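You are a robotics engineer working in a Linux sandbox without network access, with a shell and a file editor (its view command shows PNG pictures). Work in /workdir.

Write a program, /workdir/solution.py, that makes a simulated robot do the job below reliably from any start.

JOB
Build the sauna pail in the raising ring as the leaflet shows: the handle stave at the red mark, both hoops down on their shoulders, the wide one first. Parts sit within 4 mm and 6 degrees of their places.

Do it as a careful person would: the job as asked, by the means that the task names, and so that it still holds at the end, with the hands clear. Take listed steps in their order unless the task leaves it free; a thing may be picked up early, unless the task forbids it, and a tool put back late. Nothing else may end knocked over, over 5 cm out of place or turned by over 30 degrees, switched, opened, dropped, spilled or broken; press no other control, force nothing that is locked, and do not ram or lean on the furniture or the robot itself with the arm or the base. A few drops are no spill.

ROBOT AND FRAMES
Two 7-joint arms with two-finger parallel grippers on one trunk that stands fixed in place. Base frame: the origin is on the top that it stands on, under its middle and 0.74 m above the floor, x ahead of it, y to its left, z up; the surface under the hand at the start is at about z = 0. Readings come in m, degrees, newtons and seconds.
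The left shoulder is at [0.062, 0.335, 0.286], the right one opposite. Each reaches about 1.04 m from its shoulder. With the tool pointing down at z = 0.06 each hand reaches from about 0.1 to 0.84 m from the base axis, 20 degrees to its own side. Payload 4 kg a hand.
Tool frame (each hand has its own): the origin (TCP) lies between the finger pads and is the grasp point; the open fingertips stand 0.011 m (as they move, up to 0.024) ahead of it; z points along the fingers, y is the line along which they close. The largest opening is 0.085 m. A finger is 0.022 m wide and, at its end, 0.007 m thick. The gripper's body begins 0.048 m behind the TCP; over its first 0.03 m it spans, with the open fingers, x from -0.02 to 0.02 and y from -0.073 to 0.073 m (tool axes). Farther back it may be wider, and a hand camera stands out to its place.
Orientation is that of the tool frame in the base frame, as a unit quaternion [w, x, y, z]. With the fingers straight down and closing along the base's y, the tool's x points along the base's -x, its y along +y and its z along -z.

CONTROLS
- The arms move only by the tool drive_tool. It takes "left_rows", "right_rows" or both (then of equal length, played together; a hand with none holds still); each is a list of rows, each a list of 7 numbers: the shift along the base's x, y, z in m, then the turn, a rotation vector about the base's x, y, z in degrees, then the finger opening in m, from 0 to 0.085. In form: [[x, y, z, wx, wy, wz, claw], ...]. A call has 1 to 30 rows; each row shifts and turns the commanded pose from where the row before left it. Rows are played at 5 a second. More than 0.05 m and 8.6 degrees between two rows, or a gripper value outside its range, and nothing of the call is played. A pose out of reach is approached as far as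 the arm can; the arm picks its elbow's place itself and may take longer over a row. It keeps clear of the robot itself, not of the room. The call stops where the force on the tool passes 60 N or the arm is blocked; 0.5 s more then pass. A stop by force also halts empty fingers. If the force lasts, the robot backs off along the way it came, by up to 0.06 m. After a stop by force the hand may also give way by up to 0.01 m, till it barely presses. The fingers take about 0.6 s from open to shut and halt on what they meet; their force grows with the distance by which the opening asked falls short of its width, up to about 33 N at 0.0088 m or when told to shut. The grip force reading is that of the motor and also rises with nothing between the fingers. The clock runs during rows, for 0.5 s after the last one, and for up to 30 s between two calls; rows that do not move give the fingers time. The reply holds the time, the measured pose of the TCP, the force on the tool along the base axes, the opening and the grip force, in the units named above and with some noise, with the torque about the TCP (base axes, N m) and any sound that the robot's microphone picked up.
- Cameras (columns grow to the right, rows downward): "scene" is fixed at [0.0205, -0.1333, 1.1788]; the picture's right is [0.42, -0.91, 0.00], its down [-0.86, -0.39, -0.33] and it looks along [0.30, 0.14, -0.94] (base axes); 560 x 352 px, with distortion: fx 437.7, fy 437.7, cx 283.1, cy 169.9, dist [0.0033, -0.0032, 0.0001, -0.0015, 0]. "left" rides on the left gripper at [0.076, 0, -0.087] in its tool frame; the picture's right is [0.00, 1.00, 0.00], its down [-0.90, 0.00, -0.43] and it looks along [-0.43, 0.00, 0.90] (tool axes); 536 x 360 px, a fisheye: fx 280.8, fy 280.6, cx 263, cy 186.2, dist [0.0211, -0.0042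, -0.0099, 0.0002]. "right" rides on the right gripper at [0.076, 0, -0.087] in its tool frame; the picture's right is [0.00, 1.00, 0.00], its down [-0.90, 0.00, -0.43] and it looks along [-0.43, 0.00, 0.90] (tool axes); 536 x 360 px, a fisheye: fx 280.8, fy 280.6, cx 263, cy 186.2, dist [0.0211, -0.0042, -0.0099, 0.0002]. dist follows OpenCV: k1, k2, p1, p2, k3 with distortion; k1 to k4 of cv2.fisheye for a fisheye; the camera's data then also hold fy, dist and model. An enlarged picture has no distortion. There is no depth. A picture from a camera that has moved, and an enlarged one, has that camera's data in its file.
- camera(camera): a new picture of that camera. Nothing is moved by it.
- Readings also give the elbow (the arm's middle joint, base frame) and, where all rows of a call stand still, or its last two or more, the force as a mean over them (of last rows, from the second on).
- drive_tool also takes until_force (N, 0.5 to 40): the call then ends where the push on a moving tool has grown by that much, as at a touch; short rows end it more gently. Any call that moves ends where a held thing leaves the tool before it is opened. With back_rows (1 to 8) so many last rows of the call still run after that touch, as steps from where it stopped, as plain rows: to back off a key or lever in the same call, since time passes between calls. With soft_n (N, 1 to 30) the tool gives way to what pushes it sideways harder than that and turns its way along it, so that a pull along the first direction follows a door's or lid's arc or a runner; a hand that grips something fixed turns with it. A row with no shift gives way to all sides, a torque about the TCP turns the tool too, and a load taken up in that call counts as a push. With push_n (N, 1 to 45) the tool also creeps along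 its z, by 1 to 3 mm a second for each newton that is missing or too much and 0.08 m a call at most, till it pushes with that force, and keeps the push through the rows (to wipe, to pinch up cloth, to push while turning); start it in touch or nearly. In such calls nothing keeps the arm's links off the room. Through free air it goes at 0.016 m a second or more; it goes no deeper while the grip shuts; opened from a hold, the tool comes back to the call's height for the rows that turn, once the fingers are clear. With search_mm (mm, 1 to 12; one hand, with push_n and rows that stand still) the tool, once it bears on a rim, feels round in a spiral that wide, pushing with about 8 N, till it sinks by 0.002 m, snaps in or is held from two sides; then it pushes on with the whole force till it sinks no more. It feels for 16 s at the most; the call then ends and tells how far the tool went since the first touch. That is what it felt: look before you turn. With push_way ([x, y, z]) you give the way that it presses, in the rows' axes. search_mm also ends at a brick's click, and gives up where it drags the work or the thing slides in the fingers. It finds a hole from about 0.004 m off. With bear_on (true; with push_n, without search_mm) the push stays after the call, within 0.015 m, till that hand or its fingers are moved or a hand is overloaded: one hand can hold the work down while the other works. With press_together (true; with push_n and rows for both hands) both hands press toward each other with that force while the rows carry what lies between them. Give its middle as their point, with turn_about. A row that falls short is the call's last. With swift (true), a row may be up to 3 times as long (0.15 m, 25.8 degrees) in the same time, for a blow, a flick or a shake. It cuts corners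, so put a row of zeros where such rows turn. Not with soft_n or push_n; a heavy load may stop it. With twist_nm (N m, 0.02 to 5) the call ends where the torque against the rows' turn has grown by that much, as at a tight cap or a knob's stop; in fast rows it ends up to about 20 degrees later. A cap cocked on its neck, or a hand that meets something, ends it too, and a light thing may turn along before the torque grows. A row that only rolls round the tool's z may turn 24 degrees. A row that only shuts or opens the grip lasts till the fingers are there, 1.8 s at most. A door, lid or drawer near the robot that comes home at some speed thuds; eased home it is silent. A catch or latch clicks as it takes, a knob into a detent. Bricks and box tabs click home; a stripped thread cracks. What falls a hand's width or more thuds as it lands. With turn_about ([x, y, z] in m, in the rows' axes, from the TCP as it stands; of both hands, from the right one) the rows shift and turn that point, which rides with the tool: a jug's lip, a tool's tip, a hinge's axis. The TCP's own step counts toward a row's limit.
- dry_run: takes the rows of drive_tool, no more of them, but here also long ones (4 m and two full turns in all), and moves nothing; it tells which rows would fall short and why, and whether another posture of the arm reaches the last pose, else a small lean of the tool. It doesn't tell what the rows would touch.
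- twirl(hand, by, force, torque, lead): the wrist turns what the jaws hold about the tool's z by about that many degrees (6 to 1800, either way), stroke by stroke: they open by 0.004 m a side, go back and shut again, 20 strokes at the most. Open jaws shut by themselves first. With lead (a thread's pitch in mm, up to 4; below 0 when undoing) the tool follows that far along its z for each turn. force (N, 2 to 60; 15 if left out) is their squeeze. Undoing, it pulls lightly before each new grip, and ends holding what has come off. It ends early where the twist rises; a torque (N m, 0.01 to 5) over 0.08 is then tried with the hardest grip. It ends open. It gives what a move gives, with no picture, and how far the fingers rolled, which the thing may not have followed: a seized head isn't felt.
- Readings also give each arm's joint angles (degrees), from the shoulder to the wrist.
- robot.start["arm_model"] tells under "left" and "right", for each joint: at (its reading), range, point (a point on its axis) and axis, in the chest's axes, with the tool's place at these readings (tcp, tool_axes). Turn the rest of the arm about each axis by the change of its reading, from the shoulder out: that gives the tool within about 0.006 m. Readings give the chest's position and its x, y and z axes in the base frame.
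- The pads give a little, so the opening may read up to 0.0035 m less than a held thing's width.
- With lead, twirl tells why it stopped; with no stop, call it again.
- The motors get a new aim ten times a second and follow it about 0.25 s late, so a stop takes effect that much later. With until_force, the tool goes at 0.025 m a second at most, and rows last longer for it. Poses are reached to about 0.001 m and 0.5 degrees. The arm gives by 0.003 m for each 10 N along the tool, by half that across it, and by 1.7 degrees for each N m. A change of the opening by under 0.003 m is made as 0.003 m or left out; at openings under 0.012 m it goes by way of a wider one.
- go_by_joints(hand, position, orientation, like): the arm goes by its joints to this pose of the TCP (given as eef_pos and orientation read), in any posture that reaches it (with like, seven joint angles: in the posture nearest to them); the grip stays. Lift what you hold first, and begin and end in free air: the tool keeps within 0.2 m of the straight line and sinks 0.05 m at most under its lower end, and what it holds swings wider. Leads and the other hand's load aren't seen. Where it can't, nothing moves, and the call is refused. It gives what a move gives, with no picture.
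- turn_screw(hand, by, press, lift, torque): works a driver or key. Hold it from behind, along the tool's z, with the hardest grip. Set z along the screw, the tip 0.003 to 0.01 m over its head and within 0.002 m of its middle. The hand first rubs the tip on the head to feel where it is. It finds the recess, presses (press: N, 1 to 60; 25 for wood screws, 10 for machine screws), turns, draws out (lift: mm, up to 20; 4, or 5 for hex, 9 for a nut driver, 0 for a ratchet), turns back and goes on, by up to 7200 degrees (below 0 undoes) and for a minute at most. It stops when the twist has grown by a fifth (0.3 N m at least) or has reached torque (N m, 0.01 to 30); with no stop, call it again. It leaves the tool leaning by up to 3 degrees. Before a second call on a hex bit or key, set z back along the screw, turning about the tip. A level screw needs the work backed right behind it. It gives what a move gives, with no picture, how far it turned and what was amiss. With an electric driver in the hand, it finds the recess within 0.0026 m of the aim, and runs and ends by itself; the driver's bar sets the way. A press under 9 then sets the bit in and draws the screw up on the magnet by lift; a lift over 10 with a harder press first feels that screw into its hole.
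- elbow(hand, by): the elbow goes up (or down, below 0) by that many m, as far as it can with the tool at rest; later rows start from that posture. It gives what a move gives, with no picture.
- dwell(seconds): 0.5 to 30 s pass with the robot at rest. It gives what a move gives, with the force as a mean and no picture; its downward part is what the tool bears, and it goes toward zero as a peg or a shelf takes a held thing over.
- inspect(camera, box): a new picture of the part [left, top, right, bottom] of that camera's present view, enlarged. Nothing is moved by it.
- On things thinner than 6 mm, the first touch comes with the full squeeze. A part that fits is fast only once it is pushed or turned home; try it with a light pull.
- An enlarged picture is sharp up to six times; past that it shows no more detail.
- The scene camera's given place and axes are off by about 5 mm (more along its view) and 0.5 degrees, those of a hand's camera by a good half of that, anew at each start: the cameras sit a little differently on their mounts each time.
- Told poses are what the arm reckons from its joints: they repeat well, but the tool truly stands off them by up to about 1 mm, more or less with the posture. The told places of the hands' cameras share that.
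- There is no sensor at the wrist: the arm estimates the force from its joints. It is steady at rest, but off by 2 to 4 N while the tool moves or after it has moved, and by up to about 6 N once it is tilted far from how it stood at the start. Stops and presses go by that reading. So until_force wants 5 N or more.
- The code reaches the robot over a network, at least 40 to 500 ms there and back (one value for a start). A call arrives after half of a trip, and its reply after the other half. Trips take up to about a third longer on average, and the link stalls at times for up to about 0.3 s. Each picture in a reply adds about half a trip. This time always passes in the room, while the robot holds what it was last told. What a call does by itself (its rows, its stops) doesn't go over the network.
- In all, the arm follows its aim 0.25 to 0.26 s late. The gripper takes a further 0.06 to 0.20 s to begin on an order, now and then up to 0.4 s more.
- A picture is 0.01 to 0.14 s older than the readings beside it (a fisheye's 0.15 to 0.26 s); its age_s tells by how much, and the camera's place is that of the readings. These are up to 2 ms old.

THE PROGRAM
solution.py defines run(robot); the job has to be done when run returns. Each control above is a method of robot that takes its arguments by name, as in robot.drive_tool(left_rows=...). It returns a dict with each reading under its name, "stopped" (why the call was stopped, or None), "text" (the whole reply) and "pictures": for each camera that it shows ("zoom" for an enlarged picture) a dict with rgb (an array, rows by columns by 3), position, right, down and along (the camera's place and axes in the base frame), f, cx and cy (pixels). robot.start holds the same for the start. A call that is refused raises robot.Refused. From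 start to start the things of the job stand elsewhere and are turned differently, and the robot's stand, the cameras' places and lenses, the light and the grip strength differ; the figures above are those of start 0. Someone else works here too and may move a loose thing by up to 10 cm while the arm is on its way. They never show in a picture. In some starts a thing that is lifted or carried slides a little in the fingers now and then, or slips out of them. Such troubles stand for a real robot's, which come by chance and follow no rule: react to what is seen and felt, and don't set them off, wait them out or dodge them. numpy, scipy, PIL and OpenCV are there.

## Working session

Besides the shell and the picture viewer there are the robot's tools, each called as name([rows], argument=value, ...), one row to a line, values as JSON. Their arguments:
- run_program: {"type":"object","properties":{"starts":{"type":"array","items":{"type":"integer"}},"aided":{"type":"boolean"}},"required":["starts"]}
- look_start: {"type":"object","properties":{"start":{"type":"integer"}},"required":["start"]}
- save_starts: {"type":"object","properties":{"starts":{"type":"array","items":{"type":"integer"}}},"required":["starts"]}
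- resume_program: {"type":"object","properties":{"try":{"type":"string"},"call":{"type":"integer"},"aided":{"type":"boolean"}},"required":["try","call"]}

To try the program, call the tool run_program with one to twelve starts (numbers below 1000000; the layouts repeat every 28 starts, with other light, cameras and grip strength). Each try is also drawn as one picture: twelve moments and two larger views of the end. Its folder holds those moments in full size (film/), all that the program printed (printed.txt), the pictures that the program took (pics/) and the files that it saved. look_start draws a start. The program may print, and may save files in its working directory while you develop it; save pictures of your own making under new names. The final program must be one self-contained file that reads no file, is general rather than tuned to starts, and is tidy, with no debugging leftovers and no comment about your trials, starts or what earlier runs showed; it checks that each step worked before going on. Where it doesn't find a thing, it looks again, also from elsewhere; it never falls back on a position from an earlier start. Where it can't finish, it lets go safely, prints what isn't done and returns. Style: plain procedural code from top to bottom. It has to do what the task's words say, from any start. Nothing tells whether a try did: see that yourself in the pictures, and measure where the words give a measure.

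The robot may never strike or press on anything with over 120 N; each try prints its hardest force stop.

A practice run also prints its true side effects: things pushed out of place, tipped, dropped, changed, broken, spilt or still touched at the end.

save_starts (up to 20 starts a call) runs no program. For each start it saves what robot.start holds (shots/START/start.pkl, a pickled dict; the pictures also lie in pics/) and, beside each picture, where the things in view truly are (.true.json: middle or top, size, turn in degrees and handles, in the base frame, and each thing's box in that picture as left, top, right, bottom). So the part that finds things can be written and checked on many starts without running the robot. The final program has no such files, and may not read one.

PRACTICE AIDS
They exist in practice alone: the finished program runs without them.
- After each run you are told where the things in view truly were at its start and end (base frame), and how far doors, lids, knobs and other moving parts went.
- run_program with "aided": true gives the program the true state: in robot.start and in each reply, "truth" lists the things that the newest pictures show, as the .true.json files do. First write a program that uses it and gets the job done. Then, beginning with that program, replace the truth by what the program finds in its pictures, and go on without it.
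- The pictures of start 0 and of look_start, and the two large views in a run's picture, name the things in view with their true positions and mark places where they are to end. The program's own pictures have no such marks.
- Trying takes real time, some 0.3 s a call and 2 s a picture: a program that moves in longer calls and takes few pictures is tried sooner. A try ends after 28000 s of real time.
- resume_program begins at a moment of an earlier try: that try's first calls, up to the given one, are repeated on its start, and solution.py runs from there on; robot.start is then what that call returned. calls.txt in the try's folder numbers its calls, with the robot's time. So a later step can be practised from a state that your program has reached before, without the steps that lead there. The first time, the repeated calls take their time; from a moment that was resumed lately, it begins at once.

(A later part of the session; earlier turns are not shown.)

```bash
cd /workdir; cat src/00_head* src/10_arms* src/20_collide* src/30_move*
```

```text
"""Builds the sauna pail in the raising ring.

The hand cameras find the ring, the staves and the hoops. A standing stave is taken by its top;
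a lying one is lifted by its edges and passed to the other hand. The staves go into the groove
one after another, starting with the handle stave at the red mark; then the hoops are put on.
All lengths are in metres, and poses are 4 x 4 matrices in the base frame.
"""
import time
from types import SimpleNamespace

import cv2
import numpy as np
from scipy import ndimage
from scipy.optimize import least_squares
from scipy.spatial import ConvexHull
from scipy.spatial.transform import Rotation

HANDS = ("left", "right")
OTHER = {"left": "right", "right": "left"}
SIDE = {"left": 1, "right": -1}
OPEN = 0.085
PATIENCE = 16               # rounds in a row that may pass without one more part in place
EMPTY = 0.0015              # shut fingers that read less than this hold nothing

STAVES = 11
SECTOR = 360.0 / STAVES
LEAN = 4.0                  # of a stave's inner face towards the pail's axis, degrees
HALF_LENGTH = 0.0575        # from a stave's origin to its foot
STAVE_RADIUS = 0.0668       # from the pail's axis to a stave's origin
GROOVE_FLOOR = 0.012
PAIL_TOP = GROOVE_FLOOR + 2 * HALF_LENGTH
SHOULDERS = (0.030, 0.084)  # above a stave's foot
RING_TOP = 0.032
RING_OUTER = 0.101
RACK_FLOOR = 0.008
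RACK_TOP = 0.026
HOOP_WALL = 0.0018
RAIL_TOP = 0.28

S = SimpleNamespace()       # the robot's latest readings and what is known of the table


class Setback(Exception):
    """A step did not work out."""


class NoWay(Setback):
    """An arm cannot get to where it is wanted."""


# ---------------------------------------------------------------- poses

def unit(v):
    v = np.asarray(v, float)
    return v / np.maximum(np.linalg.norm(v, axis=-1, keepdims=True), 1e-12)


def combinations(*choices):
    """Every combination of the choices, as one row for each of them."""
    return np.array(np.meshgrid(*choices, indexing="ij"), float).reshape(len(choices), -1)


def pose(rotation, position):
    rotation, position = np.asarray(rotation, float), np.asarray(position, float)
    T = np.zeros(np.broadcast_shapes(rotation.shape[:-2], position.shape[:-1]) + (4, 4))
    T[..., :3, :3], T[..., :3, 3], T[..., 3, 3] = rotation, position, 1.0
    return T


def shift(x=0.0, y=0.0, z=0.0):
    return pose(np.eye(3), np.stack(np.broadcast_arrays(x, y, z), -1))


def turn(axis, degrees):
    """The turn about the axis "x", "y" or "z"; degrees may be an array."""
    angle = np.radians(degrees)
    i, j = {"x": (1, 2), "y": (2, 0), "z": (0, 1)}[axis]
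    T = np.tile(np.eye(4), np.shape(angle) + (1, 1))
    T[..., i, i] = T[..., j, j] = np.cos(angle)
    T[..., j, i], T[..., i, j] = np.sin(angle), -np.sin(angle)
    return T


def nudge(six):
    """The pose for a shift and a rotation vector in radians."""
    return pose(Rotation.from_rotvec(six[..., 3:]).as_matrix(), six[..., :3])


def inverse(T):
    back = np.swapaxes(T[..., :3, :3], -1, -2)
    return pose(back, -(back @ T[..., :3, 3:])[..., 0])


def placed(T, points):
    return np.asarray(points) @ np.swapaxes(T[..., :3, :3], -1, -2) + (
        T[..., None, :3, 3] if np.ndim(points) > 1 else T[..., :3, 3])


def facing(z, x, position):
    """The pose with this z axis and its x axis as near to x as can be."""
    z = unit(z)
    y = unit(np.cross(z, x))
    return pose(np.stack([np.cross(y, z), y, z], -1), position)


def heading(T):
    """Where a pose's x axis points, in degrees about the vertical."""
    return np.degrees(np.arctan2(T[..., 1, 0], T[..., 0, 0]))


def difference(start, goal):
    """Shift and rotation vector (radians) from one pose to another, along the base's axes."""
    spin = goal[..., :3, :3] @ np.swapaxes(start[..., :3, :3], -1, -2)
    return np.concatenate([goal[..., :3, 3] - start[..., :3, 3],
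                           Rotation.from_matrix(spin).as_rotvec()], -1)


def apart(a, b):
    """Distance and angle in degrees between two poses."""
    d = difference(a, b)
    return np.linalg.norm(d[..., :3], axis=-1), np.degrees(np.linalg.norm(d[..., 3:], axis=-1))


SEATED = shift(STAVE_RADIUS, 0, HALF_LENGTH) @ turn("y", -LEAN)
TURNED_OVER = np.array([np.eye(4), turn("z", 180), turn("x", 180), turn("y", 180)])


# ---------------------------------------------------------------- the arms' kinematics

def arm_model(hand):
    """The arm's joints and tool as they stand with all readings at zero."""
    told = S.robot.start["arm_model"][hand]
    points = np.array(told["point"] + [told["tcp"]]) + S.robot.start["chest position"]
    axes = np.array(told["axis"] + told["tool_axes"])
    for j, angle in enumerate(np.radians(told["at"])):
        back = Rotation.from_rotvec(-angle * unit(axes[j]))
        points[j + 1:] = back.apply(points[j + 1:] - points[j]) + points[j]
        axes[j + 1:] = back.apply(axes[j + 1:])
    axes = np.round(axes)
    return SimpleNamespace(points=points[:7], axes=axes[:7], signs=axes[:7].sum(1),
                           tool=pose(axes[7:].T, points[7]), limits=np.array(told["range"]))


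def links(hand, joints):
    """For postures (n, 7): how each link is displaced from the zero posture (n, 7, 4, 4)."""
    arm = S.arms[hand]
    frames, T = [], np.eye(4)
    for j in range(7):
        step = turn("zy"[j % 2], arm.signs[j] * joints[:, j])
        step[:, :3, 3] = arm.points[j] - step[:, :3, :3] @ arm.points[j]
        T = T @ step
        frames.append(T)
    return np.stack(frames, 1)


def tool_poses(hand, joints):
    return links(hand, joints)[:, 6] @ S.arms[hand].tool


def joint_room(hand, joints):
    """Degrees from the nearest joint limit."""
    limits = S.arms[hand].limits
    return np.minimum(joints - limits[:, 0], limits[:, 1] - joints).min(-1)


def settle(hand, joints, goals):
    """The postures nearest to these that reach the goals, and whether they do."""
    arm = S.arms[hand]
    for _ in range(7):
        frames = links(hand, joints)
        tool = frames[:, 6] @ arm.tool
        error = difference(tool, goals) * [1, 1, 1, 0.3, 0.3, 0.3]
        axes = (frames[..., :3, :3] @ arm.axes[..., None])[..., 0]
        points = (frames[..., :3, :3] @ arm.points[..., None])[..., 0] + frames[..., :3, 3]
        rates = np.concatenate([np.cross(axes, tool[:, None, :3, 3] - points), 0.3 * axes], -1)
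        normal = np.swapaxes(rates, 1, 2) @ rates + 1e-4 * np.eye(6)
        step = (rates @ np.linalg.solve(normal, error[..., None]))[..., 0]
        joints = joints + np.clip(np.degrees(step), -20, 20)
    return joints, np.linalg.norm(error, axis=1) < 0.0005


def euler_pair(R):
    """Both z-y-z angle sets of rotations, in degrees, along a new last but one axis."""
    first = np.degrees(np.stack([np.arctan2(R[..., 1, 2], R[..., 0, 2]),
                                 np.arccos(np.clip(R[..., 2, 2], -1, 1)),
                                 np.arctan2(R[..., 2, 1], -R[..., 2, 0])], -1))
    second = (first * [1, -1, 1] + [360, 180, 360]) % 360 - 180
    return np.stack([first, second], -2)


def postures(hand, goals):
    """Rough postures for tool poses (n, 4, 4): the goal's index, the joints and a strain."""
    arm = S.arms[hand]
    shoulder = np.r_[arm.points[0, :2], arm.points[1, 2]]
    upper, fore = arm.points[3, 2] - arm.points[1, 2], arm.points[5, 2] - arm.points[3, 2]
    line = goals[:, :3, 3] - (arm.tool[2, 3] - arm.points[5, 2]) * goals[:, :3, 2] - shoulder
    span = np.linalg.norm(line, axis=1)
    bend = np.degrees(np.arccos(np.clip((span**2 - upper**2 - fore**2) / (2 * upper * fore), -1, 1)))
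    index = np.flatnonzero((bend > 14) & (bend < arm.limits[3, 1] - 2))
    swivel = np.arange(-180.0, 180.0, 15.0)
    index, swivel = np.repeat(index, len(swivel)), np.tile(swivel, len(index))
    lift = np.degrees(np.arccos((upper**2 + span[index]**2 - fore**2) / (2 * upper * span[index])))
    upper_arm = facing(line[index], [0, 0, -1], [0, 0, 0]) @ turn("z", swivel) @ turn("y", -lift)
    keep = upper_arm[:, 2, 2] > -0.1
    index, upper_arm = index[keep], upper_arm[keep]
    wrist = inverse(upper_arm @ turn("y", bend[index])) @ goals[index] @ inverse(arm.tool)
    joints = np.zeros((len(index), 2, 2, 7))
    joints[..., :3] = euler_pair(upper_arm)[:, :, None]
    joints[..., 3] = bend[index, None, None]
    joints[..., 4:] = euler_pair(wrist)[:, None]
    joints, index = joints.reshape(-1, 7) * arm.signs, np.repeat(index, 4)
    room = joint_room(hand, joints)
    strain = (1.5 * (1 - np.repeat(upper_arm[:, 2, 2], 4)) + np.maximum(0, 22 - room) / 12
              + np.maximum(0, 15 - np.abs(joints[:, 5])) / 15 + 0.4 * (joints[:, 1] < 0))
    return index[room > 2], joints[room > 2], strain[room > 2]


def effort(start, joints):
    return np.linalg.norm((joints - start) * [1.3, 1.3, 1, 1, 0.7, 0.7, 0.5], axis=-1) / 150


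# ---------------------------------------------------------------- clearances
# The robot is a set of balls (x, y, z, radius), the room a set of boxes (pose, half sizes).

FOOT_BALLS = 7


def finger_reach(opening):
    """How far the fingertips stand ahead of the TCP."""
    return 0.024 - 0.0572 + np.sqrt(0.0572**2 - (opening / 2 - 0.0056)**2)


def hand_balls(opening):
    """The gripper with its camera, in the tool frame."""
    y, tip = opening / 2, finger_reach(opening)
    finger = [(x, y + 0.0035, tip - back, 0.0036) for x in (-0.0075, 0, 0.0075) for back in (0.0036, 0.01)]
    finger += [(x, y + 0.007, tip - back, 0.007) for x in (-0.0045, 0.0045) for back in (0.014, 0.024, 0.034)]
    finger += [(0, y + 0.022, tip - 0.052, 0.014), (0, y / 2 + 0.043, tip / 2 - 0.066, 0.015),
               (0, 0.056, -0.083, 0.016), (0, y / 2 + 0.014, tip / 2 - 0.072, 0.02),
               (0, 0.03, -0.095, 0.022), (0.06, 0.025, -0.166, 0.029)]
    body = [(0, 0, -0.115, 0.04), (0, 0, -0.15, 0.042), (-0.04, 0, -0.099, 0.021),
            (-0.04, 0, -0.119, 0.021), (0.083, 0, -0.103, 0.025), (0.053, 0, -0.113, 0.013)]
    return np.vstack([finger, np.array(finger) * [1, -1, 1, 1], body])


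def arm_balls(hand, frames):
    """The arm from its foot to its wrist (n, 24, 4); the first FOOT_BALLS stay where they are."""
    arm = S.arms[hand]
    height = arm.points[:, 2]
    parts = [(0, z, 0.05) for z in (0.03, 0.07, 0.11, 0.15, 0.19, 0.23)] + [(1, height[1], 0.062)]
    parts += [(1, height[1] + z, 0.052) for z in (0.07, 0.13, 0.19)]
    parts += [(2, height[1] + z, 0.052) for z in (0.25, 0.305, 0.36)] + [(2, height[3], 0.062)]
    parts += [(3, height[3] + z, 0.05) for z in (0.06, 0.11, 0.16)]
    parts += [(4, height[3] + z, 0.044) for z in (0.21, 0.26)] + [(4, height[5], 0.052)]
    parts += [(5, height[5] + z, 0.043) for z in (0.04, 0.075, 0.105, 0.135)]
    link, z, radius = np.array(parts).T
    points = np.c_[np.tile(arm.points[0, :2], (len(z), 1)), z, np.ones(len(z))]
    centres = (frames[:, link.astype(int)] @ points[..., None])[..., 0]
    centres[..., 3] = radius
    return centres


def mast_balls():
    up = np.arange(0.03, 1.0, 0.04)
    rod = np.c_[-0.2 * np.maximum(up - 0.11, 0), 0 * up, up, np.where(up < 0.12, 0.05, 0.03)]
    return np.vstack([rod, [(0.06, 0, 0.11, 0.035), (-0.13, 0, 0.92, 0.1)]])


def moved_balls(T, balls):
    centres = placed(T, balls[:, :3])
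    return np.concatenate([centres, np.broadcast_to(balls[:, 3:], centres.shape[:-1] + (1,))], -1)


def box_gap(balls, boxes):
    """The least distance of each set of balls (n, m, 4) from the boxes."""
    gap = np.full(len(balls), 1.0)
    centres = balls[..., :3].reshape(-1, 3)
    low, high = centres.min(0) - 0.11, centres.max(0) + 0.11
    for T, half in boxes:
        extent = np.abs(T[:3, :3]) @ half
        if np.all(T[:3, 3] + extent > low) and np.all(T[:3, 3] - extent < high):
            out = np.abs((centres - T[:3, 3]) @ T[:3, :3]) - half
            deepest = np.maximum(np.maximum(out[:, 0], out[:, 1]), out[:, 2])
            np.maximum(out, 0, out=out)
            distance = np.sqrt(np.einsum("ij,ij->i", out, out)) + np.minimum(deepest, 0)
            gap = np.minimum(gap, (distance.reshape(len(balls), -1) - balls[..., 3]).min(1))
    return gap


def table_gap(balls):
    return (balls[..., 2] - balls[..., 3]).min(-1)


def ball_gap(a, b):
    """The least distance between sets of balls (n, m, 4) and (n or none, k, 4)."""
    squared = ((a[..., :3]**2).sum(-1)[..., None] + (b[..., :3]**2).sum(-1)[..., None, :]
               - 2 * a[..., :3] @ np.swapaxes(b[..., :3], -1, -2))
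    return (np.sqrt(np.maximum(squared, 0)) - a[..., 3:] - b[..., None, :, 3]).min((-1, -2))


def whole_arm(hand, joints, tool_balls):
    """Balls of the arm and of the tool for postures (n, 7)."""
    frames = links(hand, joints)
    return arm_balls(hand, frames), moved_balls(frames[:, 6] @ S.arms[hand].tool, tool_balls)


def arm_at(hand, joints, tool_balls):
    """Balls of an arm and its tool in one posture, with a margin for the other arm to keep."""
    balls = np.concatenate(whole_arm(hand, joints[None], tool_balls), 1)[0]
    balls[:, 3] += np.where(np.arange(len(balls)) < FOOT_BALLS, -0.006, 0.01)
    return balls


def standing_arm(hand):
    return arm_at(hand, S.joints[hand], carried_balls(hand))


def arm_gap(hand, joints, tool_balls, boxes, other, tool_margin=0.0):
    """Clearance of postures from the boxes, the table, the mast, the arm itself and other balls.

    The tool counts as tool_margin farther from the boxes and the table than it is."""
    arm, tool = whole_arm(hand, joints, tool_balls)
    above_foot = arm[:, FOOT_BALLS:]
    moving = np.concatenate([above_foot, tool], 1)
    return np.min([box_gap(above_foot, boxes), table_gap(above_foot),
                   box_gap(tool, boxes) + tool_margin, table_gap(tool) + tool_margin,
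                   ball_gap(moving, np.vstack([mast_balls(), other])),
                   ball_gap(moving[:, 12:], arm[:, :FOOT_BALLS + 4])], 0)


def is_hoop(part):
    return any(part is hoop for hoop in S.hoops)


def carried_balls(hand):
    """The gripper and what it holds, in the tool frame, with room for a hoop to droop."""
    balls, part = hand_balls(S.width[hand]), S.held[hand]
    if part is None:
        return balls
    droops = [0, 0.02, 0.04] if is_hoop(part) else [0]
    return np.vstack([balls, *moved_balls(part.grip @ shift(z=-np.array(droops)), part.shape.balls)])


def railings():
    """The railings, their post and the next bench, which bound the work place round the ring."""
    return [(S.ring @ shift(x, y), np.array(half)) for x, y, half in (
        (0, 0.8, (1, 0.195, RAIL_TOP)), (0.63, 0, (0.2, 1, RAIL_TOP)), (0.57, 0.72, (0.12, 0.12, 2)),
        (0, -0.97, (1, 0.2, RAIL_TOP)))]


def obstacles():
    """What an arm must pass over on its way: a layer as high as a stave, and all that is higher."""
    if not S.leaflet:
        return [(shift(0.5), np.array([1.0, 1.5, RAIL_TOP - 0.01]))]
    handle = [stave for stave in S.loose + S.seated if stave.shape is S.handle]
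    return [(shift(0.5), np.array([1.0, 1.5, PAIL_TOP]))] + railings() + S.leaflet + boxes_of(handle)


def feet():
    """Boxes round the feet of the arms and of the mast."""
    spots = [arm.points[0, :2] for arm in S.arms.values()] + [(0.005, 0.0)]
    return [(shift(x, y, 0.1), np.array([0.046, 0.046, 0.1])) for x, y in spots]


def not_staves():
    """Boxes in which no loose stave can be: the leaflet, the pail and the robot's feet."""
    return S.leaflet + boxes_of(S.seated) + feet()


def clutter(*ignored):
    """Boxes of all that is on and round the table, but for the ignored parts."""
    ring = [(S.ring @ turn("z", angle), np.array([RING_OUTER - 0.001, 0.021, RING_TOP]))
            for angle in np.arange(0, 180, 22.5)]
    parts = [part for part in S.loose + S.seated + S.hoops + list(S.racks.values())
             if part.pose is not None and not any(part is one for one in (*ignored, *S.held.values()))]
    return ring + railings() + S.leaflet + feet() + boxes_of(parts)


# ---------------------------------------------------------------- moving

def zero_shift(hand, readings):
    """How the errors in the joints' zeros displace the tool from its told pose."""
    true, told = tool_poses(hand, np.array([readings + S.zeros[hand], readings]))
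    return true @ inverse(told)


def note(reply):
    """Keeps the readings of a reply; returns why the call was stopped, if it was."""
    S.reply = reply
    for hand in HANDS:
        w, x, y, z = reply[hand + "_orientation"]
        readings = np.array(reply[hand + "_joint angles"], float)
        S.joints[hand] = readings + S.zeros[hand]
        S.tool[hand] = zero_shift(hand, readings) @ pose(Rotation.from_quat([x, y, z, w]).as_matrix(),
                                                         reply[hand + "_eef_pos"])
        S.width[hand] = reply[hand + "_grip_width"]
    return reply["stopped"]


def drive(hand, goal, step=0.02, **options):
    """Moves the tool along a straight line; returns why it was stopped, if it was."""
    way = difference(S.tool[hand], goal)
    way[3:] = np.degrees(way[3:])
    count = int(max(np.linalg.norm(way[:3]) / step, np.linalg.norm(way[3:]) / (250 * step))) + 1
    for done in range(0, count, 30):
        rows = [(way / count).tolist() + [S.claw[hand]]] * min(30, count - done)
        stopped = note(S.robot.drive_tool(**{hand + "_rows": rows}, **options))
        if stopped:
            return stopped
    distance, angle = apart(S.tool[hand], goal)
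    return "out of reach" if "out of reach" in S.reply["text"] and (distance > 0.002 or angle > 2) else None


def set_fingers(hand, opening):
    S.claw[hand] = float(opening)
    note(S.robot.drive_tool(**{hand + "_rows": [[0.0] * 6 + [S.claw[hand]]] * 2}))


def strays(track, ends):
    """How far tool poses leave the straight line between two others, or tilt more than both."""
    span = ends[1, :3, 3] - ends[0, :3, 3]
    offsets = track[:, :3, 3] - ends[0, :3, 3]
    shares = np.clip(offsets @ span / (span @ span + 1e-9), 0, 1)
    return max(np.linalg.norm(offsets - shares[:, None] * span, axis=1).max(),
               track[:, 2, 2].max() - ends[:, 2, 2].max())


def random_via(hand, start, goal, attempt):
    """A posture somewhere between two others; mostly one with the tool a little over its straight way."""
    share, limits = S.random.random(), S.arms[hand].limits
    via = start + share * (goal - start) + S.random.normal(0, 6 + attempt / 4, 7)
    if attempt % 5 < 4 - attempt // 100:
        first, last, rough = tool_poses(hand, np.array([start, goal, via]))
        between = first + share * (last - first)
        offset = S.random.normal(0, 0.015 + 0.0007 * attempt, 3)
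        wanted = facing(between[:3, 2], rough[:3, 0], between[:3, 3] + [*offset[:2], abs(offset[2])])
        via = settle(hand, via[None], wanted[None])[0][0]
    return np.clip(via, limits[:, 0] + 6, limits[:, 1] - 6)


def joint_path(hand, goal, roundabout):
    """Postures from the present one to the goal, with free straight lines between them.

    A load is kept low, upright and near the straight way, as far as that can be done."""
    start, balls = S.joints[hand], carried_balls(hand)
    boxes, other = obstacles(), standing_arm(OTHER[hand])
    ends = tool_poses(hand, np.array([start, goal]))
    end_gaps = arm_gap(hand, np.array([start, goal]), balls, boxes, other, -0.01)

    def free(a, b, attempt):
        line = np.linspace(a, b, int(np.abs(b - a).max() / 2.5) + 3)
        if roundabout and a is start and b is goal:
            return False
        if S.held[hand] is not None and strays(tool_poses(hand, line), ends) > 0.05 + 0.0015 * attempt:
            return False
        wanted = np.minimum(0.012, np.minimum(end_gaps[0] - 0.003 + 0.15 * effort(start, line),
                                              end_gaps[1] - 0.003 + 0.15 * effort(goal, line)))
        return all((arm_gap(hand, line[i::4], balls, boxes, other, -0.01) > wanted[i::4]).all()
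                   for i in range(min(4, len(line))))

    if free(start, goal, 0):
        return [goal]
    routes = [[start]], [[goal]]
    for attempt in range(400):
        side, via = attempt % 2, random_via(hand, start, goal, attempt)
        near, far = (min(routes[k], key=lambda route: effort(route[-1], via)) for k in (side, 1 - side))
        if free(near[-1], via, attempt):
            routes[side].append(near + [via])
            if free(via, far[-1], attempt):
                path, short = (near + [via] + far[::-1])[::1 - 2 * side], []
                while len(path) > 1:
                    reach = next(k for k in range(len(path) - 1, 0, -1) if k == 1 or free(path[0], path[k], attempt))
                    path = path[reach:]
                    short.append(path[0])
                return short
    raise NoWay(f"no free way for the {hand} arm")


def swing(hand, goal, splits=2):
    """Goes straight to a posture, in halves if need be; returns whether the robot took the way."""
    line = tool_poses(hand, np.linspace(S.joints[hand], goal, 13) - S.zeros[hand])
    track, halfway = line[:, :3, 3], (S.joints[hand] + goal) / 2
    stray = np.linalg.norm(track - np.linspace(track[0], track[-1], 13), axis=1).max()
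    if stray > 0.12 or track[:, 2].min() < min(track[0, 2], track[-1, 2]) - 0.03:
        return swing(hand, halfway, splits) and swing(hand, goal, splits)
    x, y, z, w = Rotation.from_matrix(line[-1, :3, :3]).as_quat().tolist()
    try:
        reply = S.robot.go_by_joints(hand=hand, position=track[-1].tolist(),
                                     orientation=[w, x, y, z], like=(goal - S.zeros[hand]).tolist())
    except S.robot.Refused:
        return splits > 0 and swing(hand, halfway, splits - 1) and swing(hand, goal, splits - 1)
    stopped = note(reply)
    if stopped:
        raise Setback(f"the {hand} arm was stopped: {stopped}")
    return True


def travel(hand, goal):
    """Takes an arm to a posture by a free way, and by another one if the robot refuses that."""
    for attempt in range(5):
        if np.abs(goal - S.joints[hand]).max() < 1.0:
            return
        if all(swing(hand, posture) for posture in joint_path(hand, goal, attempt > 0)):
            return
    raise NoWay(f"the {hand} arm refuses every way")


def choose(hand, sequences, costs, balls, boxes, other, tool_margin=0.0, start=None):
    """Picks from sequences of tool poses (n, k, 4, 4) a cheap one that the arm can follow freely.

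    Returns its index, its postures (k, 7) and its whole cost, or None."""
    if not len(sequences):
        return None
    index, joints, strain = postures(hand, sequences[:, -1])
    total = np.asarray(costs)[index] + strain + effort(S.joints[hand] if start is None else start, joints)
    order = np.argsort(total)[:1500]
    for first in range(0, len(order), 100):
        batch = order[first:first + 100]
        posture, good, track = joints[batch], np.ones(len(batch), bool), []
        for k in reversed(range(sequences.shape[1])):
            posture, reached = settle(hand, posture, sequences[index[batch], k])
            good &= reached & (joint_room(hand, posture) > 3)
            if good.any():
                good[good] = arm_gap(hand, posture[good], balls, boxes, other, tool_margin) > 0.015
            track.insert(0, posture)
        if good.any():
            best = np.argmax(good)
            return index[batch[best]], np.array(track)[:, best], total[batch[best]]
    return None


def park(hand):
    """Takes an arm up and out to its own side, leaning away from the middle of the table."""
    if hand not in S.parked:
        poses = shift(0.34, 0.54 * SIDE[hand], 0.45) @ turn("z", np.arange(0.0, 360.0, 30.0)) @ turn("y", 180)
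        middle = np.vstack([mast_balls(), [(0.2, 0.15 * SIDE[hand], 0.6, 0.27)]])
        S.parked[hand] = choose(hand, poses[:, None], np.zeros(12), hand_balls(OPEN), [], middle)[1][0]
    if np.abs(S.joints[hand] - S.parked[hand]).max() > 10:
        travel(hand, S.parked[hand])


def parked_arm(hand):
    return arm_at(hand, S.parked[hand], hand_balls(OPEN))


def feel_to(hand, goal, force=15):
    """Moves the tool gently to where nothing should be in its way."""
    stopped = drive(hand, goal, 0.005, until_force=force)
    if stopped:
        raise Setback(f"the {hand} hand met something on its way: {stopped}")
```

```bash
cd /workdir; cat src/40_pictures* src/50_ring* src/60_shapes*
```

```text
# ---------------------------------------------------------------- pictures

def camera_pose(raw):
    return facing(raw["along"], raw["right"], raw["position"])


def project(pic, points):
    """Pixel columns and rows of points in the base frame."""
    seen = (points - pic.eye[:3, 3]) @ pic.eye[:3, :3]
    return seen[..., :2] / np.maximum(seen[..., 2:], 1e-3) * pic.f + pic.centre


def sample(image, pixels):
    """The image's values at pixels (..., 2), zero outside of it."""
    flat = pixels.reshape(-1, 2).astype(np.float32)
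    padded = np.vstack([flat, np.zeros((-len(flat) % 512, 2), np.float32)]).reshape(-1, 512, 2)
    values = cv2.remap(image, padded, None, cv2.INTER_LINEAR).reshape((-1,) + image.shape[2:])
    return values[:len(flat)].reshape(pixels.shape[:-1] + image.shape[2:])


def in_view(pic, points):
    """Whether points lie inside of the picture and are not behind the robot."""
    pixels = np.clip(project(pic, points), 0, np.array(pic.robot.shape[::-1]) - 1).astype(int)
    return pic.robot[pixels[..., 1], pixels[..., 0]] > np.linalg.norm(points - pic.eye[:3, 3], axis=-1)


def true_eye(pic):
    return zero_shift(pic.hand, pic.readings) @ pic.told @ S.mount_error[pic.hand]


def develop(hand, raw, readings, balls):
    """A picture with its camera, its colours levelled, and how far off the robot is in each pixel."""
    rgb = cv2.GaussianBlur(raw["rgb"].astype(np.float32), (0, 0), 0.8)
    pic = SimpleNamespace(hand=hand, told=camera_pose(raw), readings=readings, f=raw["f"],
                          centre=np.array([raw["cx"], raw["cy"]]), rgb=rgb / np.percentile(rgb, 80),
                          robot=np.full(rgb.shape[:2], 9.0, np.float32))
    pic.eye = true_eye(pic)
    seen = placed(inverse(pic.eye), balls[:, :3])
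    for k in np.argsort(-np.linalg.norm(seen, axis=1)):
        radius, distance = 1.1 * balls[k, 3] + 0.001, np.linalg.norm(seen[k])
        if seen[k, 2] > 1.2 * radius:
            angles = np.arange(0.0, 360.0, 30.0)
            rim = placed(facing(seen[k], [1, 0, 0], seen[k]) @ turn("z", angles), [1.03 * radius, 0, 0])
            outline = project(pic, placed(pic.eye, rim))
            cv2.fillConvexPoly(pic.robot, np.clip(outline, -9000, 9000).astype(np.int32), float(distance))
    pic.robot[:4] = pic.robot[-4:] = pic.robot[:, :4] = pic.robot[:, -4:] = 0.0
    return pic


def snap(hand, target, radius):
    """An enlarged picture of what lies within a radius of the target."""
    whole = S.robot.start["pictures"][hand]
    seen = placed(inverse(S.tool[hand] @ S.mount[hand]), target)
    off_axis = np.arctan2(np.linalg.norm(seen[:2]), seen[2])
    middle = np.array([whole["cx"], whole["cy"]]) + whole["f"] * off_axis * unit(seen[:2])
    size = np.array(whole["rgb"].shape[1::-1])
    half = min(whole["f"] * np.arctan(radius / np.linalg.norm(seen)), size[1] / 2)
    middle = np.clip(middle, half, size - half)
    time.sleep(0.3)
    reply = S.robot.inspect(camera=hand, box=np.r_[middle - half, middle + half].astype(int).tolist())
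    balls = [mast_balls()]
    for side in HANDS:
        balls += [part[0] for part in whole_arm(side, S.joints[side][None], hand_balls(S.width[side]))]
    return develop(hand, reply["pictures"]["zoom"], S.joints[hand] - S.zeros[hand], np.vstack(balls))


def viewpoints(hand, target, directions, distance):
    """Tool poses (n, 12, 4, 4) that show the target clear of the fingers, from each direction."""
    directions = unit(directions)
    eyes = facing(-directions, [1, 0.01, 0], target + directions * np.reshape(distance, (-1, 1)))
    return eyes[:, None] @ turn("z", np.arange(0.0, 360.0, 30.0)) @ turn("x", -8) @ inverse(S.mount[hand])


def upward(tilt, side):
    """Directions that lean from the vertical by tilt towards a side, in degrees."""
    tilt, side = np.broadcast_arrays(tilt, side)
    return (turn("z", side.ravel()) @ turn("y", tilt.ravel()))[:, :3, 2]


def near_to(directions, way):
    """A cost for directions within 35 degrees of this way."""
    return np.maximum(0, 35 - np.degrees(np.arccos(np.minimum(1, directions @ unit(way))))) / 5


def look(hand, target, directions, distance, radius, costs=0.0):
    """Moves a camera to see the target from the cheapest of the directions; None if it cannot.

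    The other arm is left room to go down."""
    poses = viewpoints(hand, target, directions, distance)
    costs = np.ravel(costs) + np.zeros(len(poses))
    other = standing_arm(OTHER[hand])
    other = np.vstack([other + [0, 0, 0, 0.015]] + [other[FOOT_BALLS + 8:] + [0, 0, -z, 0.015] for z in (0.07, 0.14)])
    for _ in range(3):
        best = choose(hand, poses.reshape(-1, 1, 4, 4), np.repeat(costs, poses.shape[1]), carried_balls(hand),
                      obstacles(), other, -0.01)
        if best is None:
            break
        try:
            travel(hand, best[1][0])
            return snap(hand, target, radius)
        except NoWay:
            costs = costs + near_to(directions, directions[best[0] // poses.shape[1]])
    return None


def plan_view(pic, height, low, high, cell):
    """The picture as laid onto a level plane (x by y by colour), and where it shows that plane."""
    x, y = np.meshgrid(np.arange(low[0], high[0], cell), np.arange(low[1], high[1], cell), indexing="ij")
    points = np.stack([x, y, np.full_like(x, height)], -1)
    return sample(pic.rgb, project(pic, points)), in_view(pic, points)


def find_edges(pic, points, tangents, outward, mix, reach):
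    """Seeks, across each point's edge and within reach of it, the steepest fall in colour.

    Where a point's mix of colour channels is all zero, any change of colour counts.
    Returns the pixels found, the edges' normals in the picture and the edges' strengths."""
    pixels = project(pic, points)
    along = unit(project(pic, points + 1e-4 * tangents) - pixels)
    normal = along[:, ::-1] * [1, -1]
    normal *= np.where(((project(pic, points + 1e-4 * outward) - pixels) * normal).sum(1) < 0, -1, 1)[:, None]
    span = max(1.5, reach * pic.f / np.linalg.norm(points.mean(0) - pic.eye[:3, 3]))
    steps = np.arange(-np.ceil(span) - 1.5, np.ceil(span) + 1.6, 0.5)
    line = pixels[:, None] + steps[:, None] * normal[:, None]
    colours = sum(sample(pic.rgb, line + k * along[:, None]) for k in (-1.5, 0, 1.5)) / 3
    fall, steps = colours[:, :-4] - colours[:, 4:], steps[2:-2]
    strength = np.where(mix.any(1)[:, None], (fall * mix[:, None]).sum(-1), np.sqrt((fall**2).mean(-1)))
    peak = (strength[:, 1:-1] >= strength[:, :-2]) & (strength[:, 1:-1] > strength[:, 2:])
    merit = peak * np.sqrt(np.maximum(strength[:, 1:-1], 0)) * np.exp(-0.5 * (steps[1:-1] / span)**2)
    rows, k = np.arange(len(points)), merit.argmax(1) + 1
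    before, at, after = strength[rows, k - 1], strength[rows, k], strength[rows, k + 1]
    offset = steps[k] + 0.25 * np.clip((after - before) / np.maximum(2 * at - before - after, 1e-6), -1, 1)
    return pixels + offset[:, None] * normal, normal, at * (merit.max(1) > 0) * in_view(pic, points)


def misfit(pic, points, found):
    """How far, in metres, the points lie off the edges that were found for them."""
    pixels, normal, _ = found
    distance = np.linalg.norm(points - pic.eye[:3, 3], axis=-1)
    return ((project(pic, points) - pixels) * normal).sum(-1) * distance / pic.f


def behind(eye, points, boxes):
    """Whether boxes hide the points from the eye."""
    hidden = np.zeros(len(points), bool)
    for T, half in boxes:
        origin = (eye - T[:3, 3]) @ T[:3, :3]
        ray = (points - eye) @ T[:3, :3] + 1e-12
        enter, leave = (-np.sign(ray) * half - origin) / ray, (np.sign(ray) * half - origin) / ray
        hidden |= (enter.max(1) < np.minimum(leave.min(1), 0.995)) & (leave.min(1) > 0)
    return hidden


def polygon_edges(corners, spacing, mix):
    """Points, tangents, outward directions and colour mix along a level anticlockwise polygon."""
    rows = []
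    for a, b in zip(corners, np.roll(corners, -1, 0)):
        count = int(np.linalg.norm(b - a) / spacing) + 1
        tangent = unit(b - a)
        rows += [[a + (b - a) * (k + 0.5) / count, tangent, np.cross(tangent, [0, 0, 1]), mix]
                 for k in range(count)]
    return np.array(rows, float)


def circle(radius, z, count, start=0.0):
    return placed(turn("z", start + np.arange(count) * 360.0 / count), [radius, 0, z])


# ---------------------------------------------------------------- the raising ring

def ring_edges():
    """The bottom's rim, the groove's outer rim, the screws and the red mark, which lies along x."""
    grey = np.ones(3) / 3
    parts = [polygon_edges(circle(0.0634 / np.cos(np.pi / STAVES), 0.031, STAVES, SECTOR / 2), 0.004, grey),
             polygon_edges(circle(0.077, 0.031, 60), 0.01, -grey),
             polygon_edges(np.array([(0.0805, 0, 0.0323), (0.0984, -0.013, 0.0323), (0.0984, 0.013, 0.0323)]),
                           0.003, [0.7, -0.7, 0])]
    parts += [polygon_edges(circle(0.0037, 0, 10) + screw, 0.01, [0, 0.5, 0.5])
              for screw in circle(0.091, RING_TOP, 3, 60)]
    return np.vstack(parts)


def spot_ring(pic):
    """The ring's rough pose: a pale disc within a dark groove, with a red mark beside it."""
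    low, cell = np.array([0.0, -0.6]), 0.002
    plan, shown = plan_view(pic, RING_TOP, low, [0.7, 0.6], cell)
    radius = np.hypot(*np.mgrid[-50:51, -50:51]) * cell
    zones = [(radius > a) & (radius < b) for a, b in ((0.045, 0.06), (0.066, 0.075), (0.081, 0.098))]
    blue = np.log(plan[..., 2] + 0.05)
    disc, groove, rim = (cv2.filter2D(blue, -1, zone / zone.sum()) for zone in zones)
    covered = cv2.filter2D(shown.astype(np.float32), -1, zones[2] / zones[2].sum()) > 0.9
    score = np.minimum(disc - rim, 2 * (rim - groove)) * covered
    centre = low + cell * np.array(np.unravel_index(score.argmax(), score.shape))
    colours = sample(pic.rgb, project(pic, circle(0.092, RING_TOP, 360) + np.r_[centre, 0])) + 0.05
    red = ndimage.uniform_filter1d(np.log(colours[:, 0] / colours[:, 1]), 9, mode="wrap")
    if score.max() < 0.3 or red.max() - np.median(red) < 0.25:
        return None
    return shift(*centre) @ turn("z", float(red.argmax()))


def ring_matches(pic, hiders=()):
    """Points on the ring and their edges in a picture, sought by shifting the ring till they agree."""
    edges, ring = ring_edges(), S.ring
    edges = edges[~behind(pic.eye[:3, 3], placed(ring, edges[:, 0]), hiders)]
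    for reach in (0.008, 0.005, 0.003, 0.002, 0.0015):
        points, spin = placed(ring, edges[:, 0]), ring[:3, :3].T
        found = find_edges(pic, points, edges[:, 1] @ spin, edges[:, 2] @ spin, edges[:, 3], reach)
        weights = np.clip(found[2] / 0.08, 0, 1)

        def misfits(v):
            errors = misfit(pic, placed(ring @ shift(*v[:3]) @ turn("z", 600 * v[3]), edges[:, 0]), found)
            return np.r_[softened(errors * weights, reach / 3), v / 10]

        step = least_squares(misfits, np.zeros(4), x_scale=0.001, max_nfev=8).x
        ring = ring @ shift(*step[:3]) @ turn("z", 600 * step[3])
    return edges[:, 0], found, weights


def calibrate(pics):
    """Fits the ring's pose, the joints' zeros and the cameras' mounts to pictures of the ring.

    Returns how far the edges lie off in the end, as the median for the worse camera."""
    rough, matches = S.ring, [ring_matches(pic) for pic in pics]
    spread = np.r_[0.01, 0.01, 0.1, np.tile([0.002, 0.002, 0.004] + [0.004] * 3 + [0.12] * 7, 2)]

    def misfits(values):
        S.ring = shift(values[0], values[1]) @ rough @ turn("z", np.degrees(values[2]))
        for hand, part in zip(HANDS, values[3:].reshape(2, -1)):
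            S.mount_error[hand], S.zeros[hand] = nudge(part[:6]), part[6:]
        for pic in pics:
            pic.eye = true_eye(pic)
        return [misfit(pic, placed(S.ring, points), found) * weights
                for pic, (points, found, weights) in zip(pics, matches)]

    values = np.zeros(len(spread))
    for scale in (0.003, 0.0005):
        values = least_squares(lambda v: np.r_[softened(np.concatenate(misfits(v)), scale), 0.0015 * v / spread],
                               values, x_scale=spread, max_nfev=10).x
    errors = misfits(values)
    note(S.reply)
    return max(np.median([abs(e) for pic, some in zip(pics, errors) if pic.hand == hand for e in some if e])
               for hand in HANDS)


def softened(errors, scale):
    """Errors whose squares grow but slowly beyond the scale."""
    return np.sign(errors) * scale * np.sqrt(np.log1p((errors / scale)**2))


def find_ring():
    """Finds the ring, and with its help how the hand cameras truly sit."""
    for hand, x, y in (("right", 0.28, -0.02), ("left", 0.28, 0.15), ("right", 0.33, -0.2), ("left", 0.4, 0.0)):
        park(OTHER[hand])
        pic = look(hand, np.array([x, y, 0.0]), upward([0, 15, 15, 15, 15], [0, 0, 90, 180, 270]), 0.56, 0.36)
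        S.ring = None if pic is None else spot_ring(pic)
        if S.ring is not None:
            break
    else:
        raise Setback("the raising ring is not to be seen")
    pics, centre = [], placed(S.ring, [0, 0, RING_TOP])
    for hand in (hand, OTHER[hand]):
        park(OTHER[hand])
        for tilt, side, distance, roll in ((5, 0, 0.4, 0), (25, 90 * SIDE[hand], 0.46, 3), (25, 180, 0.46, 6), (20, 0, 0.44, 9), (20, 0, 0.33, 4)):
            poses = viewpoints(hand, centre, upward([[tilt], [tilt / 2]], [side, side - 40, side + 40]), distance)
            costs = np.arange(6)[:, None] * 0.3 + 0.8 * np.abs((np.arange(12) - roll + 6) % 12 - 6)
            best = choose(hand, poses.reshape(-1, 1, 4, 4), costs.ravel(), carried_balls(hand), obstacles(),
                          standing_arm(OTHER[hand]))
            if best is not None:
                travel(hand, best[1][0])
                pics.append(snap(hand, centre, 0.115))
    if calibrate(pics) > 0.0007:
        raise Setback("the raising ring does not look as it should")
    S.ring_pics = pics


# ---------------------------------------------------------------- the parts' shapes
# A stave's frame has z along its inner face from foot to top, and x pointing out of the pail.
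# A hoop's frame lies in its middle, with z along its axis.

FREE = (0.01, 0.01, 0.01, 0.3, 0.3, 0.3)
LEVEL = (0.01, 0.01, 1e-5, 1e-5, 1e-5, 0.3)
SNUG = (0.001, 0.001, 0.001, 0.02, 0.02, 0.02)
CLOSE = (0.002, 0.002, 0.002, 0.05, 0.05, 0.05)
FLAT = (0.0003, 0.01, 0.01, 0.3, 0.003, 0.01)
PINCHED = (1e-5, 0.01, 0.01, 0.3, 1e-5, 1e-5)


def solid(pieces, boxes, mix):
    """A shape from the corners of its convex pieces: their planes, and points along its edges.

    Each edge point comes with its tangent and its two faces' normals. The boxes stand in for the
    shape in clearances, and mix is the blend of colour channels in which it outshines the table."""
    planes, edges = [], []
    for corners in pieces:
        hull = ConvexHull(corners)
        planes.append(np.unique(hull.equations.round(7), axis=0))
        for face, k in np.argwhere(hull.neighbors > np.arange(len(hull.neighbors))[:, None]):
            normals = hull.equations[[face, hull.neighbors[face, k]], :3]
            a, b = corners[np.delete(hull.simplices[face], k)]
            count = int(np.linalg.norm(b - a) / 0.003 + 0.3) * int(normals[0] @ normals[1] < 0.999)
            edges += [[a + (b - a) * (n + 0.5) / count, unit(b - a), *normals] for n in range(count)]
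    edges = np.array(edges)
    touched = sum((edges[:, 0] @ p[:, :3].T + p[:, 3]).max(1) < 0.0001 for p in planes)
    centres = [placed(T, combinations(*[np.linspace(-h, h, int(h / 0.007 + 1.5)) for h in np.maximum(half - 0.005, 0)]).T)
               for T, half in boxes]
    return SimpleNamespace(planes=planes, edges=edges[touched < 2], corners=np.vstack(pieces), boxes=boxes,
                           balls=np.insert(np.vstack(centres), 3, 0.006, axis=1), mix=np.array(mix))


def body_section(z, radius, inset=0.0):
    """Corners of a stave's cross-section, in millimetres from the pail's axis and its foot."""
    inner, half = 65.3 - 0.07 * z, np.pi / STAVES
    corners = [(inner, side * (inner * np.tan(half) - 0.1 - inset), z) for side in (1, -1)]
    return corners + [(radius * np.cos(a), radius * np.sin(a), z)
                      for a in np.linspace(-1, 1, 5) * (half - (0.1 + inset) / radius)]


def neck_section(z, half_width):
    inner = 57.2 - 0.04 * (z - 115)
    return [(inner + depth, side * half_width * flare, z) for depth, flare in ((0, 1), (7.6, 1.14)) for side in (1, -1)]


def stave_shape(handle):
    """A stave, with the plane midway between two pads that pinch its top, and its crown: the
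    edges that it does not share with its neighbours in the pail."""
    pieces = [body_section(0, 74.4, 2.0) + body_section(3.5, 76.5) + body_section(30, 76.5),
              body_section(30, 74.4) + body_section(84, 71.7),
              body_section(84, 69.2) + body_section(112, 67.5) + body_section(115, 65.3, 0.8)]
    boxes = [(shift(0.001, 0, -0.0155), np.array([0.0065, 0.0208, 0.042])),
             (shift(-0.0005, 0, 0.042), np.array([0.005, 0.0178, 0.0155]))]
    if handle:
        pieces.append(neck_section(115, 14) + neck_section(172.5, 14.2) + neck_section(182.5, 11.5)
                      + neck_section(187.3, 6.3))
        boxes.append((shift(-0.0005, 0, 0.094), np.array([0.005, 0.0152, 0.0365])))
    shape = solid([placed(inverse(SEATED), np.array(piece) / 1000) for piece in pieces], boxes, [0.2, 0.3, 0.5])
    shape.midplane = shift(-0.0013) @ turn("y", 1.3) if handle else shift(-0.0007)
    own = (np.abs(shape.edges[:, 1, 2]) < 0.8) | (shape.edges[:, 0, 2] > 0.045)
    shape.crown = SimpleNamespace(edges=shape.edges[own], planes=shape.planes, mix=shape.mix)
    return shape


def hoop_shape(radius, height):
    section = [(r, 0, z) for r in (radius - HOOP_WALL, radius) for z in (-height / 2, height / 2)]
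    corners = placed(turn("z", np.linspace(0, 360, 33)), section)
    boxes = [(turn("z", angle) @ shift(radius - 0.001), np.array([0.0025, radius * 0.2, height / 2]))
             for angle in np.arange(0, 360, 22.5)]
    return solid(np.concatenate([corners[:-1], corners[1:]], 1), boxes, [0.9, 0, -0.9])


def rack_shape(slots):
    """A rack of two rails and the bars between its slots, with its frame on the table."""
    length = 0.023 * slots - 0.004
    spans = [((0.0225, 0.032), (-length, length)), ((-0.032, -0.0225), (-length, length))]
    spans += [((-0.0225, 0.0225), np.clip([y - 0.016, y + 0.016], -length, length))
              for y in 0.046 * (np.arange(slots + 1) - slots / 2)]
    return solid([np.array([(x, y, z) for x in xs for y in ys for z in (0, RACK_TOP)]) for xs, ys in spans],
                 [(shift(z=RACK_TOP / 2), np.array([0.032, length, RACK_TOP / 2]))], [0, 0, 0])


def boxes_of(parts):
    return [(part.pose @ where, half) for part in parts for where, half in part.shape.boxes]


# ---------------------------------------------------------------- fitting shapes to pictures

def entry(shape, eye, points):
    """At what share of the way to each point the line of sight enters the shape (its own frame)."""
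    first = np.full(len(points), np.inf)
    for planes in shape.planes:
        rate = planes[:, :3] @ (points - eye).T
        at = -(planes[:, :3] @ eye + planes[:, 3] + 0.00005)[:, None] / np.where(rate == 0, 1e-12, rate)
        enter, leave = np.where(rate < 0, at, 0).max(0), np.where(rate < 0, np.inf, at).min(0)
        first = np.where(enter < leave, np.minimum(first, enter), first)
    return first


def shown_edges(pic, shape, T, hiders):
    """The edges that show in a picture: rows of point, tangent and outward way; and which are outline."""
    eye, edges = placed(inverse(T), pic.eye[:3, 3]), shape.edges
    front = (edges[:, 2:] * unit(eye - edges[:, :1])).sum(-1)
    rim = front[:, 0] * front[:, 1] < 0
    sharp = (front.min(1) > 0.15) & ((edges[:, 2] * edges[:, 3]).sum(1) < 0.6)
    edges, rim = edges[rim | sharp], rim[rim | sharp]
    met, points = entry(shape, eye, edges[:, 0]), placed(T, edges[:, 0])
    shown = (met > 1) & in_view(pic, points) & ~behind(pic.eye[:3, 3], points, hiders)
    rows = np.stack([edges[:, 0], edges[:, 1], edges[:, 2] + edges[:, 3]], 1)
    return rows[shown], (rim & np.isinf(met))[shown]


def align(pics, shape, guess, reaches, hiders=(), slack=FREE):
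    """Draws a shape's pose to the edges within reach in the pictures; returns it with the share met.

    Slack tells how far it may have shifted along, and turned about, each of its own axes."""
    stiffness, moved = np.diag((0.001 / np.array(slack))**2), np.zeros(6)
    for reach in reaches:
        rates, errors, weights = [np.zeros((0, 6))], [[]], [[]]
        for pic in pics:
            edges, outline = shown_edges(pic, shape, guess, hiders)
            if len(edges):
                points, spin = placed(guess, edges[:, 0]), guess[:3, :3]
                found = find_edges(pic, points, edges[:, 1] @ spin.T, edges[:, 2] @ spin.T,
                                   np.outer(outline & (reach > 0.0025), shape.mix), reach)
                error = misfit(pic, points, found)
                slope = np.stack([misfit(pic, points + 1e-5 * way, found) - error for way in spin.T], 1) / 1e-5
                rates.append(np.c_[slope, np.cross(edges[:, 0], slope)])
                errors.append(error)
                weights.append(np.clip(found[2] / 0.1, 0, 1) * np.where(outline | (reach < 0.0025), 1, 0.2))
        rates, errors, weights = np.vstack(rates), np.concatenate(errors), np.concatenate(weights)
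        step = np.zeros(6)
        for _ in range(4):
            trust = rates.T * weights / (1 + ((errors + rates @ step) / (0.4 * reach))**2)
            step = -np.linalg.solve(trust @ rates + stiffness, trust @ errors + stiffness @ moved)
        guess, moved = guess @ nudge(step), moved + step
    return guess, np.sum(weights * np.exp(-((errors + rates @ step) / (0.5 * reach))**2)) / (len(errors) + 20)


def fit(pics, shape, guesses, hiders=(), finest=0.001, tries=6, slack=FREE):
    """The best alignment from any of the guesses, shaken a few times out of false matches."""
    reaches = [r for r in (0.006, 0.004, 0.003, 0.002, 0.0015) if r > finest] + [finest]

    def merit(result):
        sunk = max(0, -0.003 - placed(result[0], shape.corners)[:, 2].min())
        return result[1] - 30 * sunk

    fits = [align(pics, shape, guess, reaches, hiders, slack) for guess in guesses]
    fits.append(align(pics, shape, guesses[0], reaches[3:], hiders, slack))
    for k in range(tries):
        fits.sort(key=merit, reverse=True)
        if fits[0][1] < 0.2:
            break
        rank = (0, 1, 0, 2)[k % 4] % len(fits)
        jolt = nudge(S.random.normal(0, np.minimum(slack, [0.0025, 0.0007, 0.002, 0.01, 0.03, 0.07])))
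        fits[rank] = max(fits[rank], align(pics, shape, fits[rank][0] @ jolt, reaches[2:], hiders, slack), key=merit)
    return max(fits, key=merit)


def support(pics, shape, T, hiders=()):
    """The share of a shape's edges that the clearest of the pictures shows at this pose."""
    return max(align([pic], shape, T, (0.002, 0.0015), hiders, SNUG)[1] for pic in pics)
```

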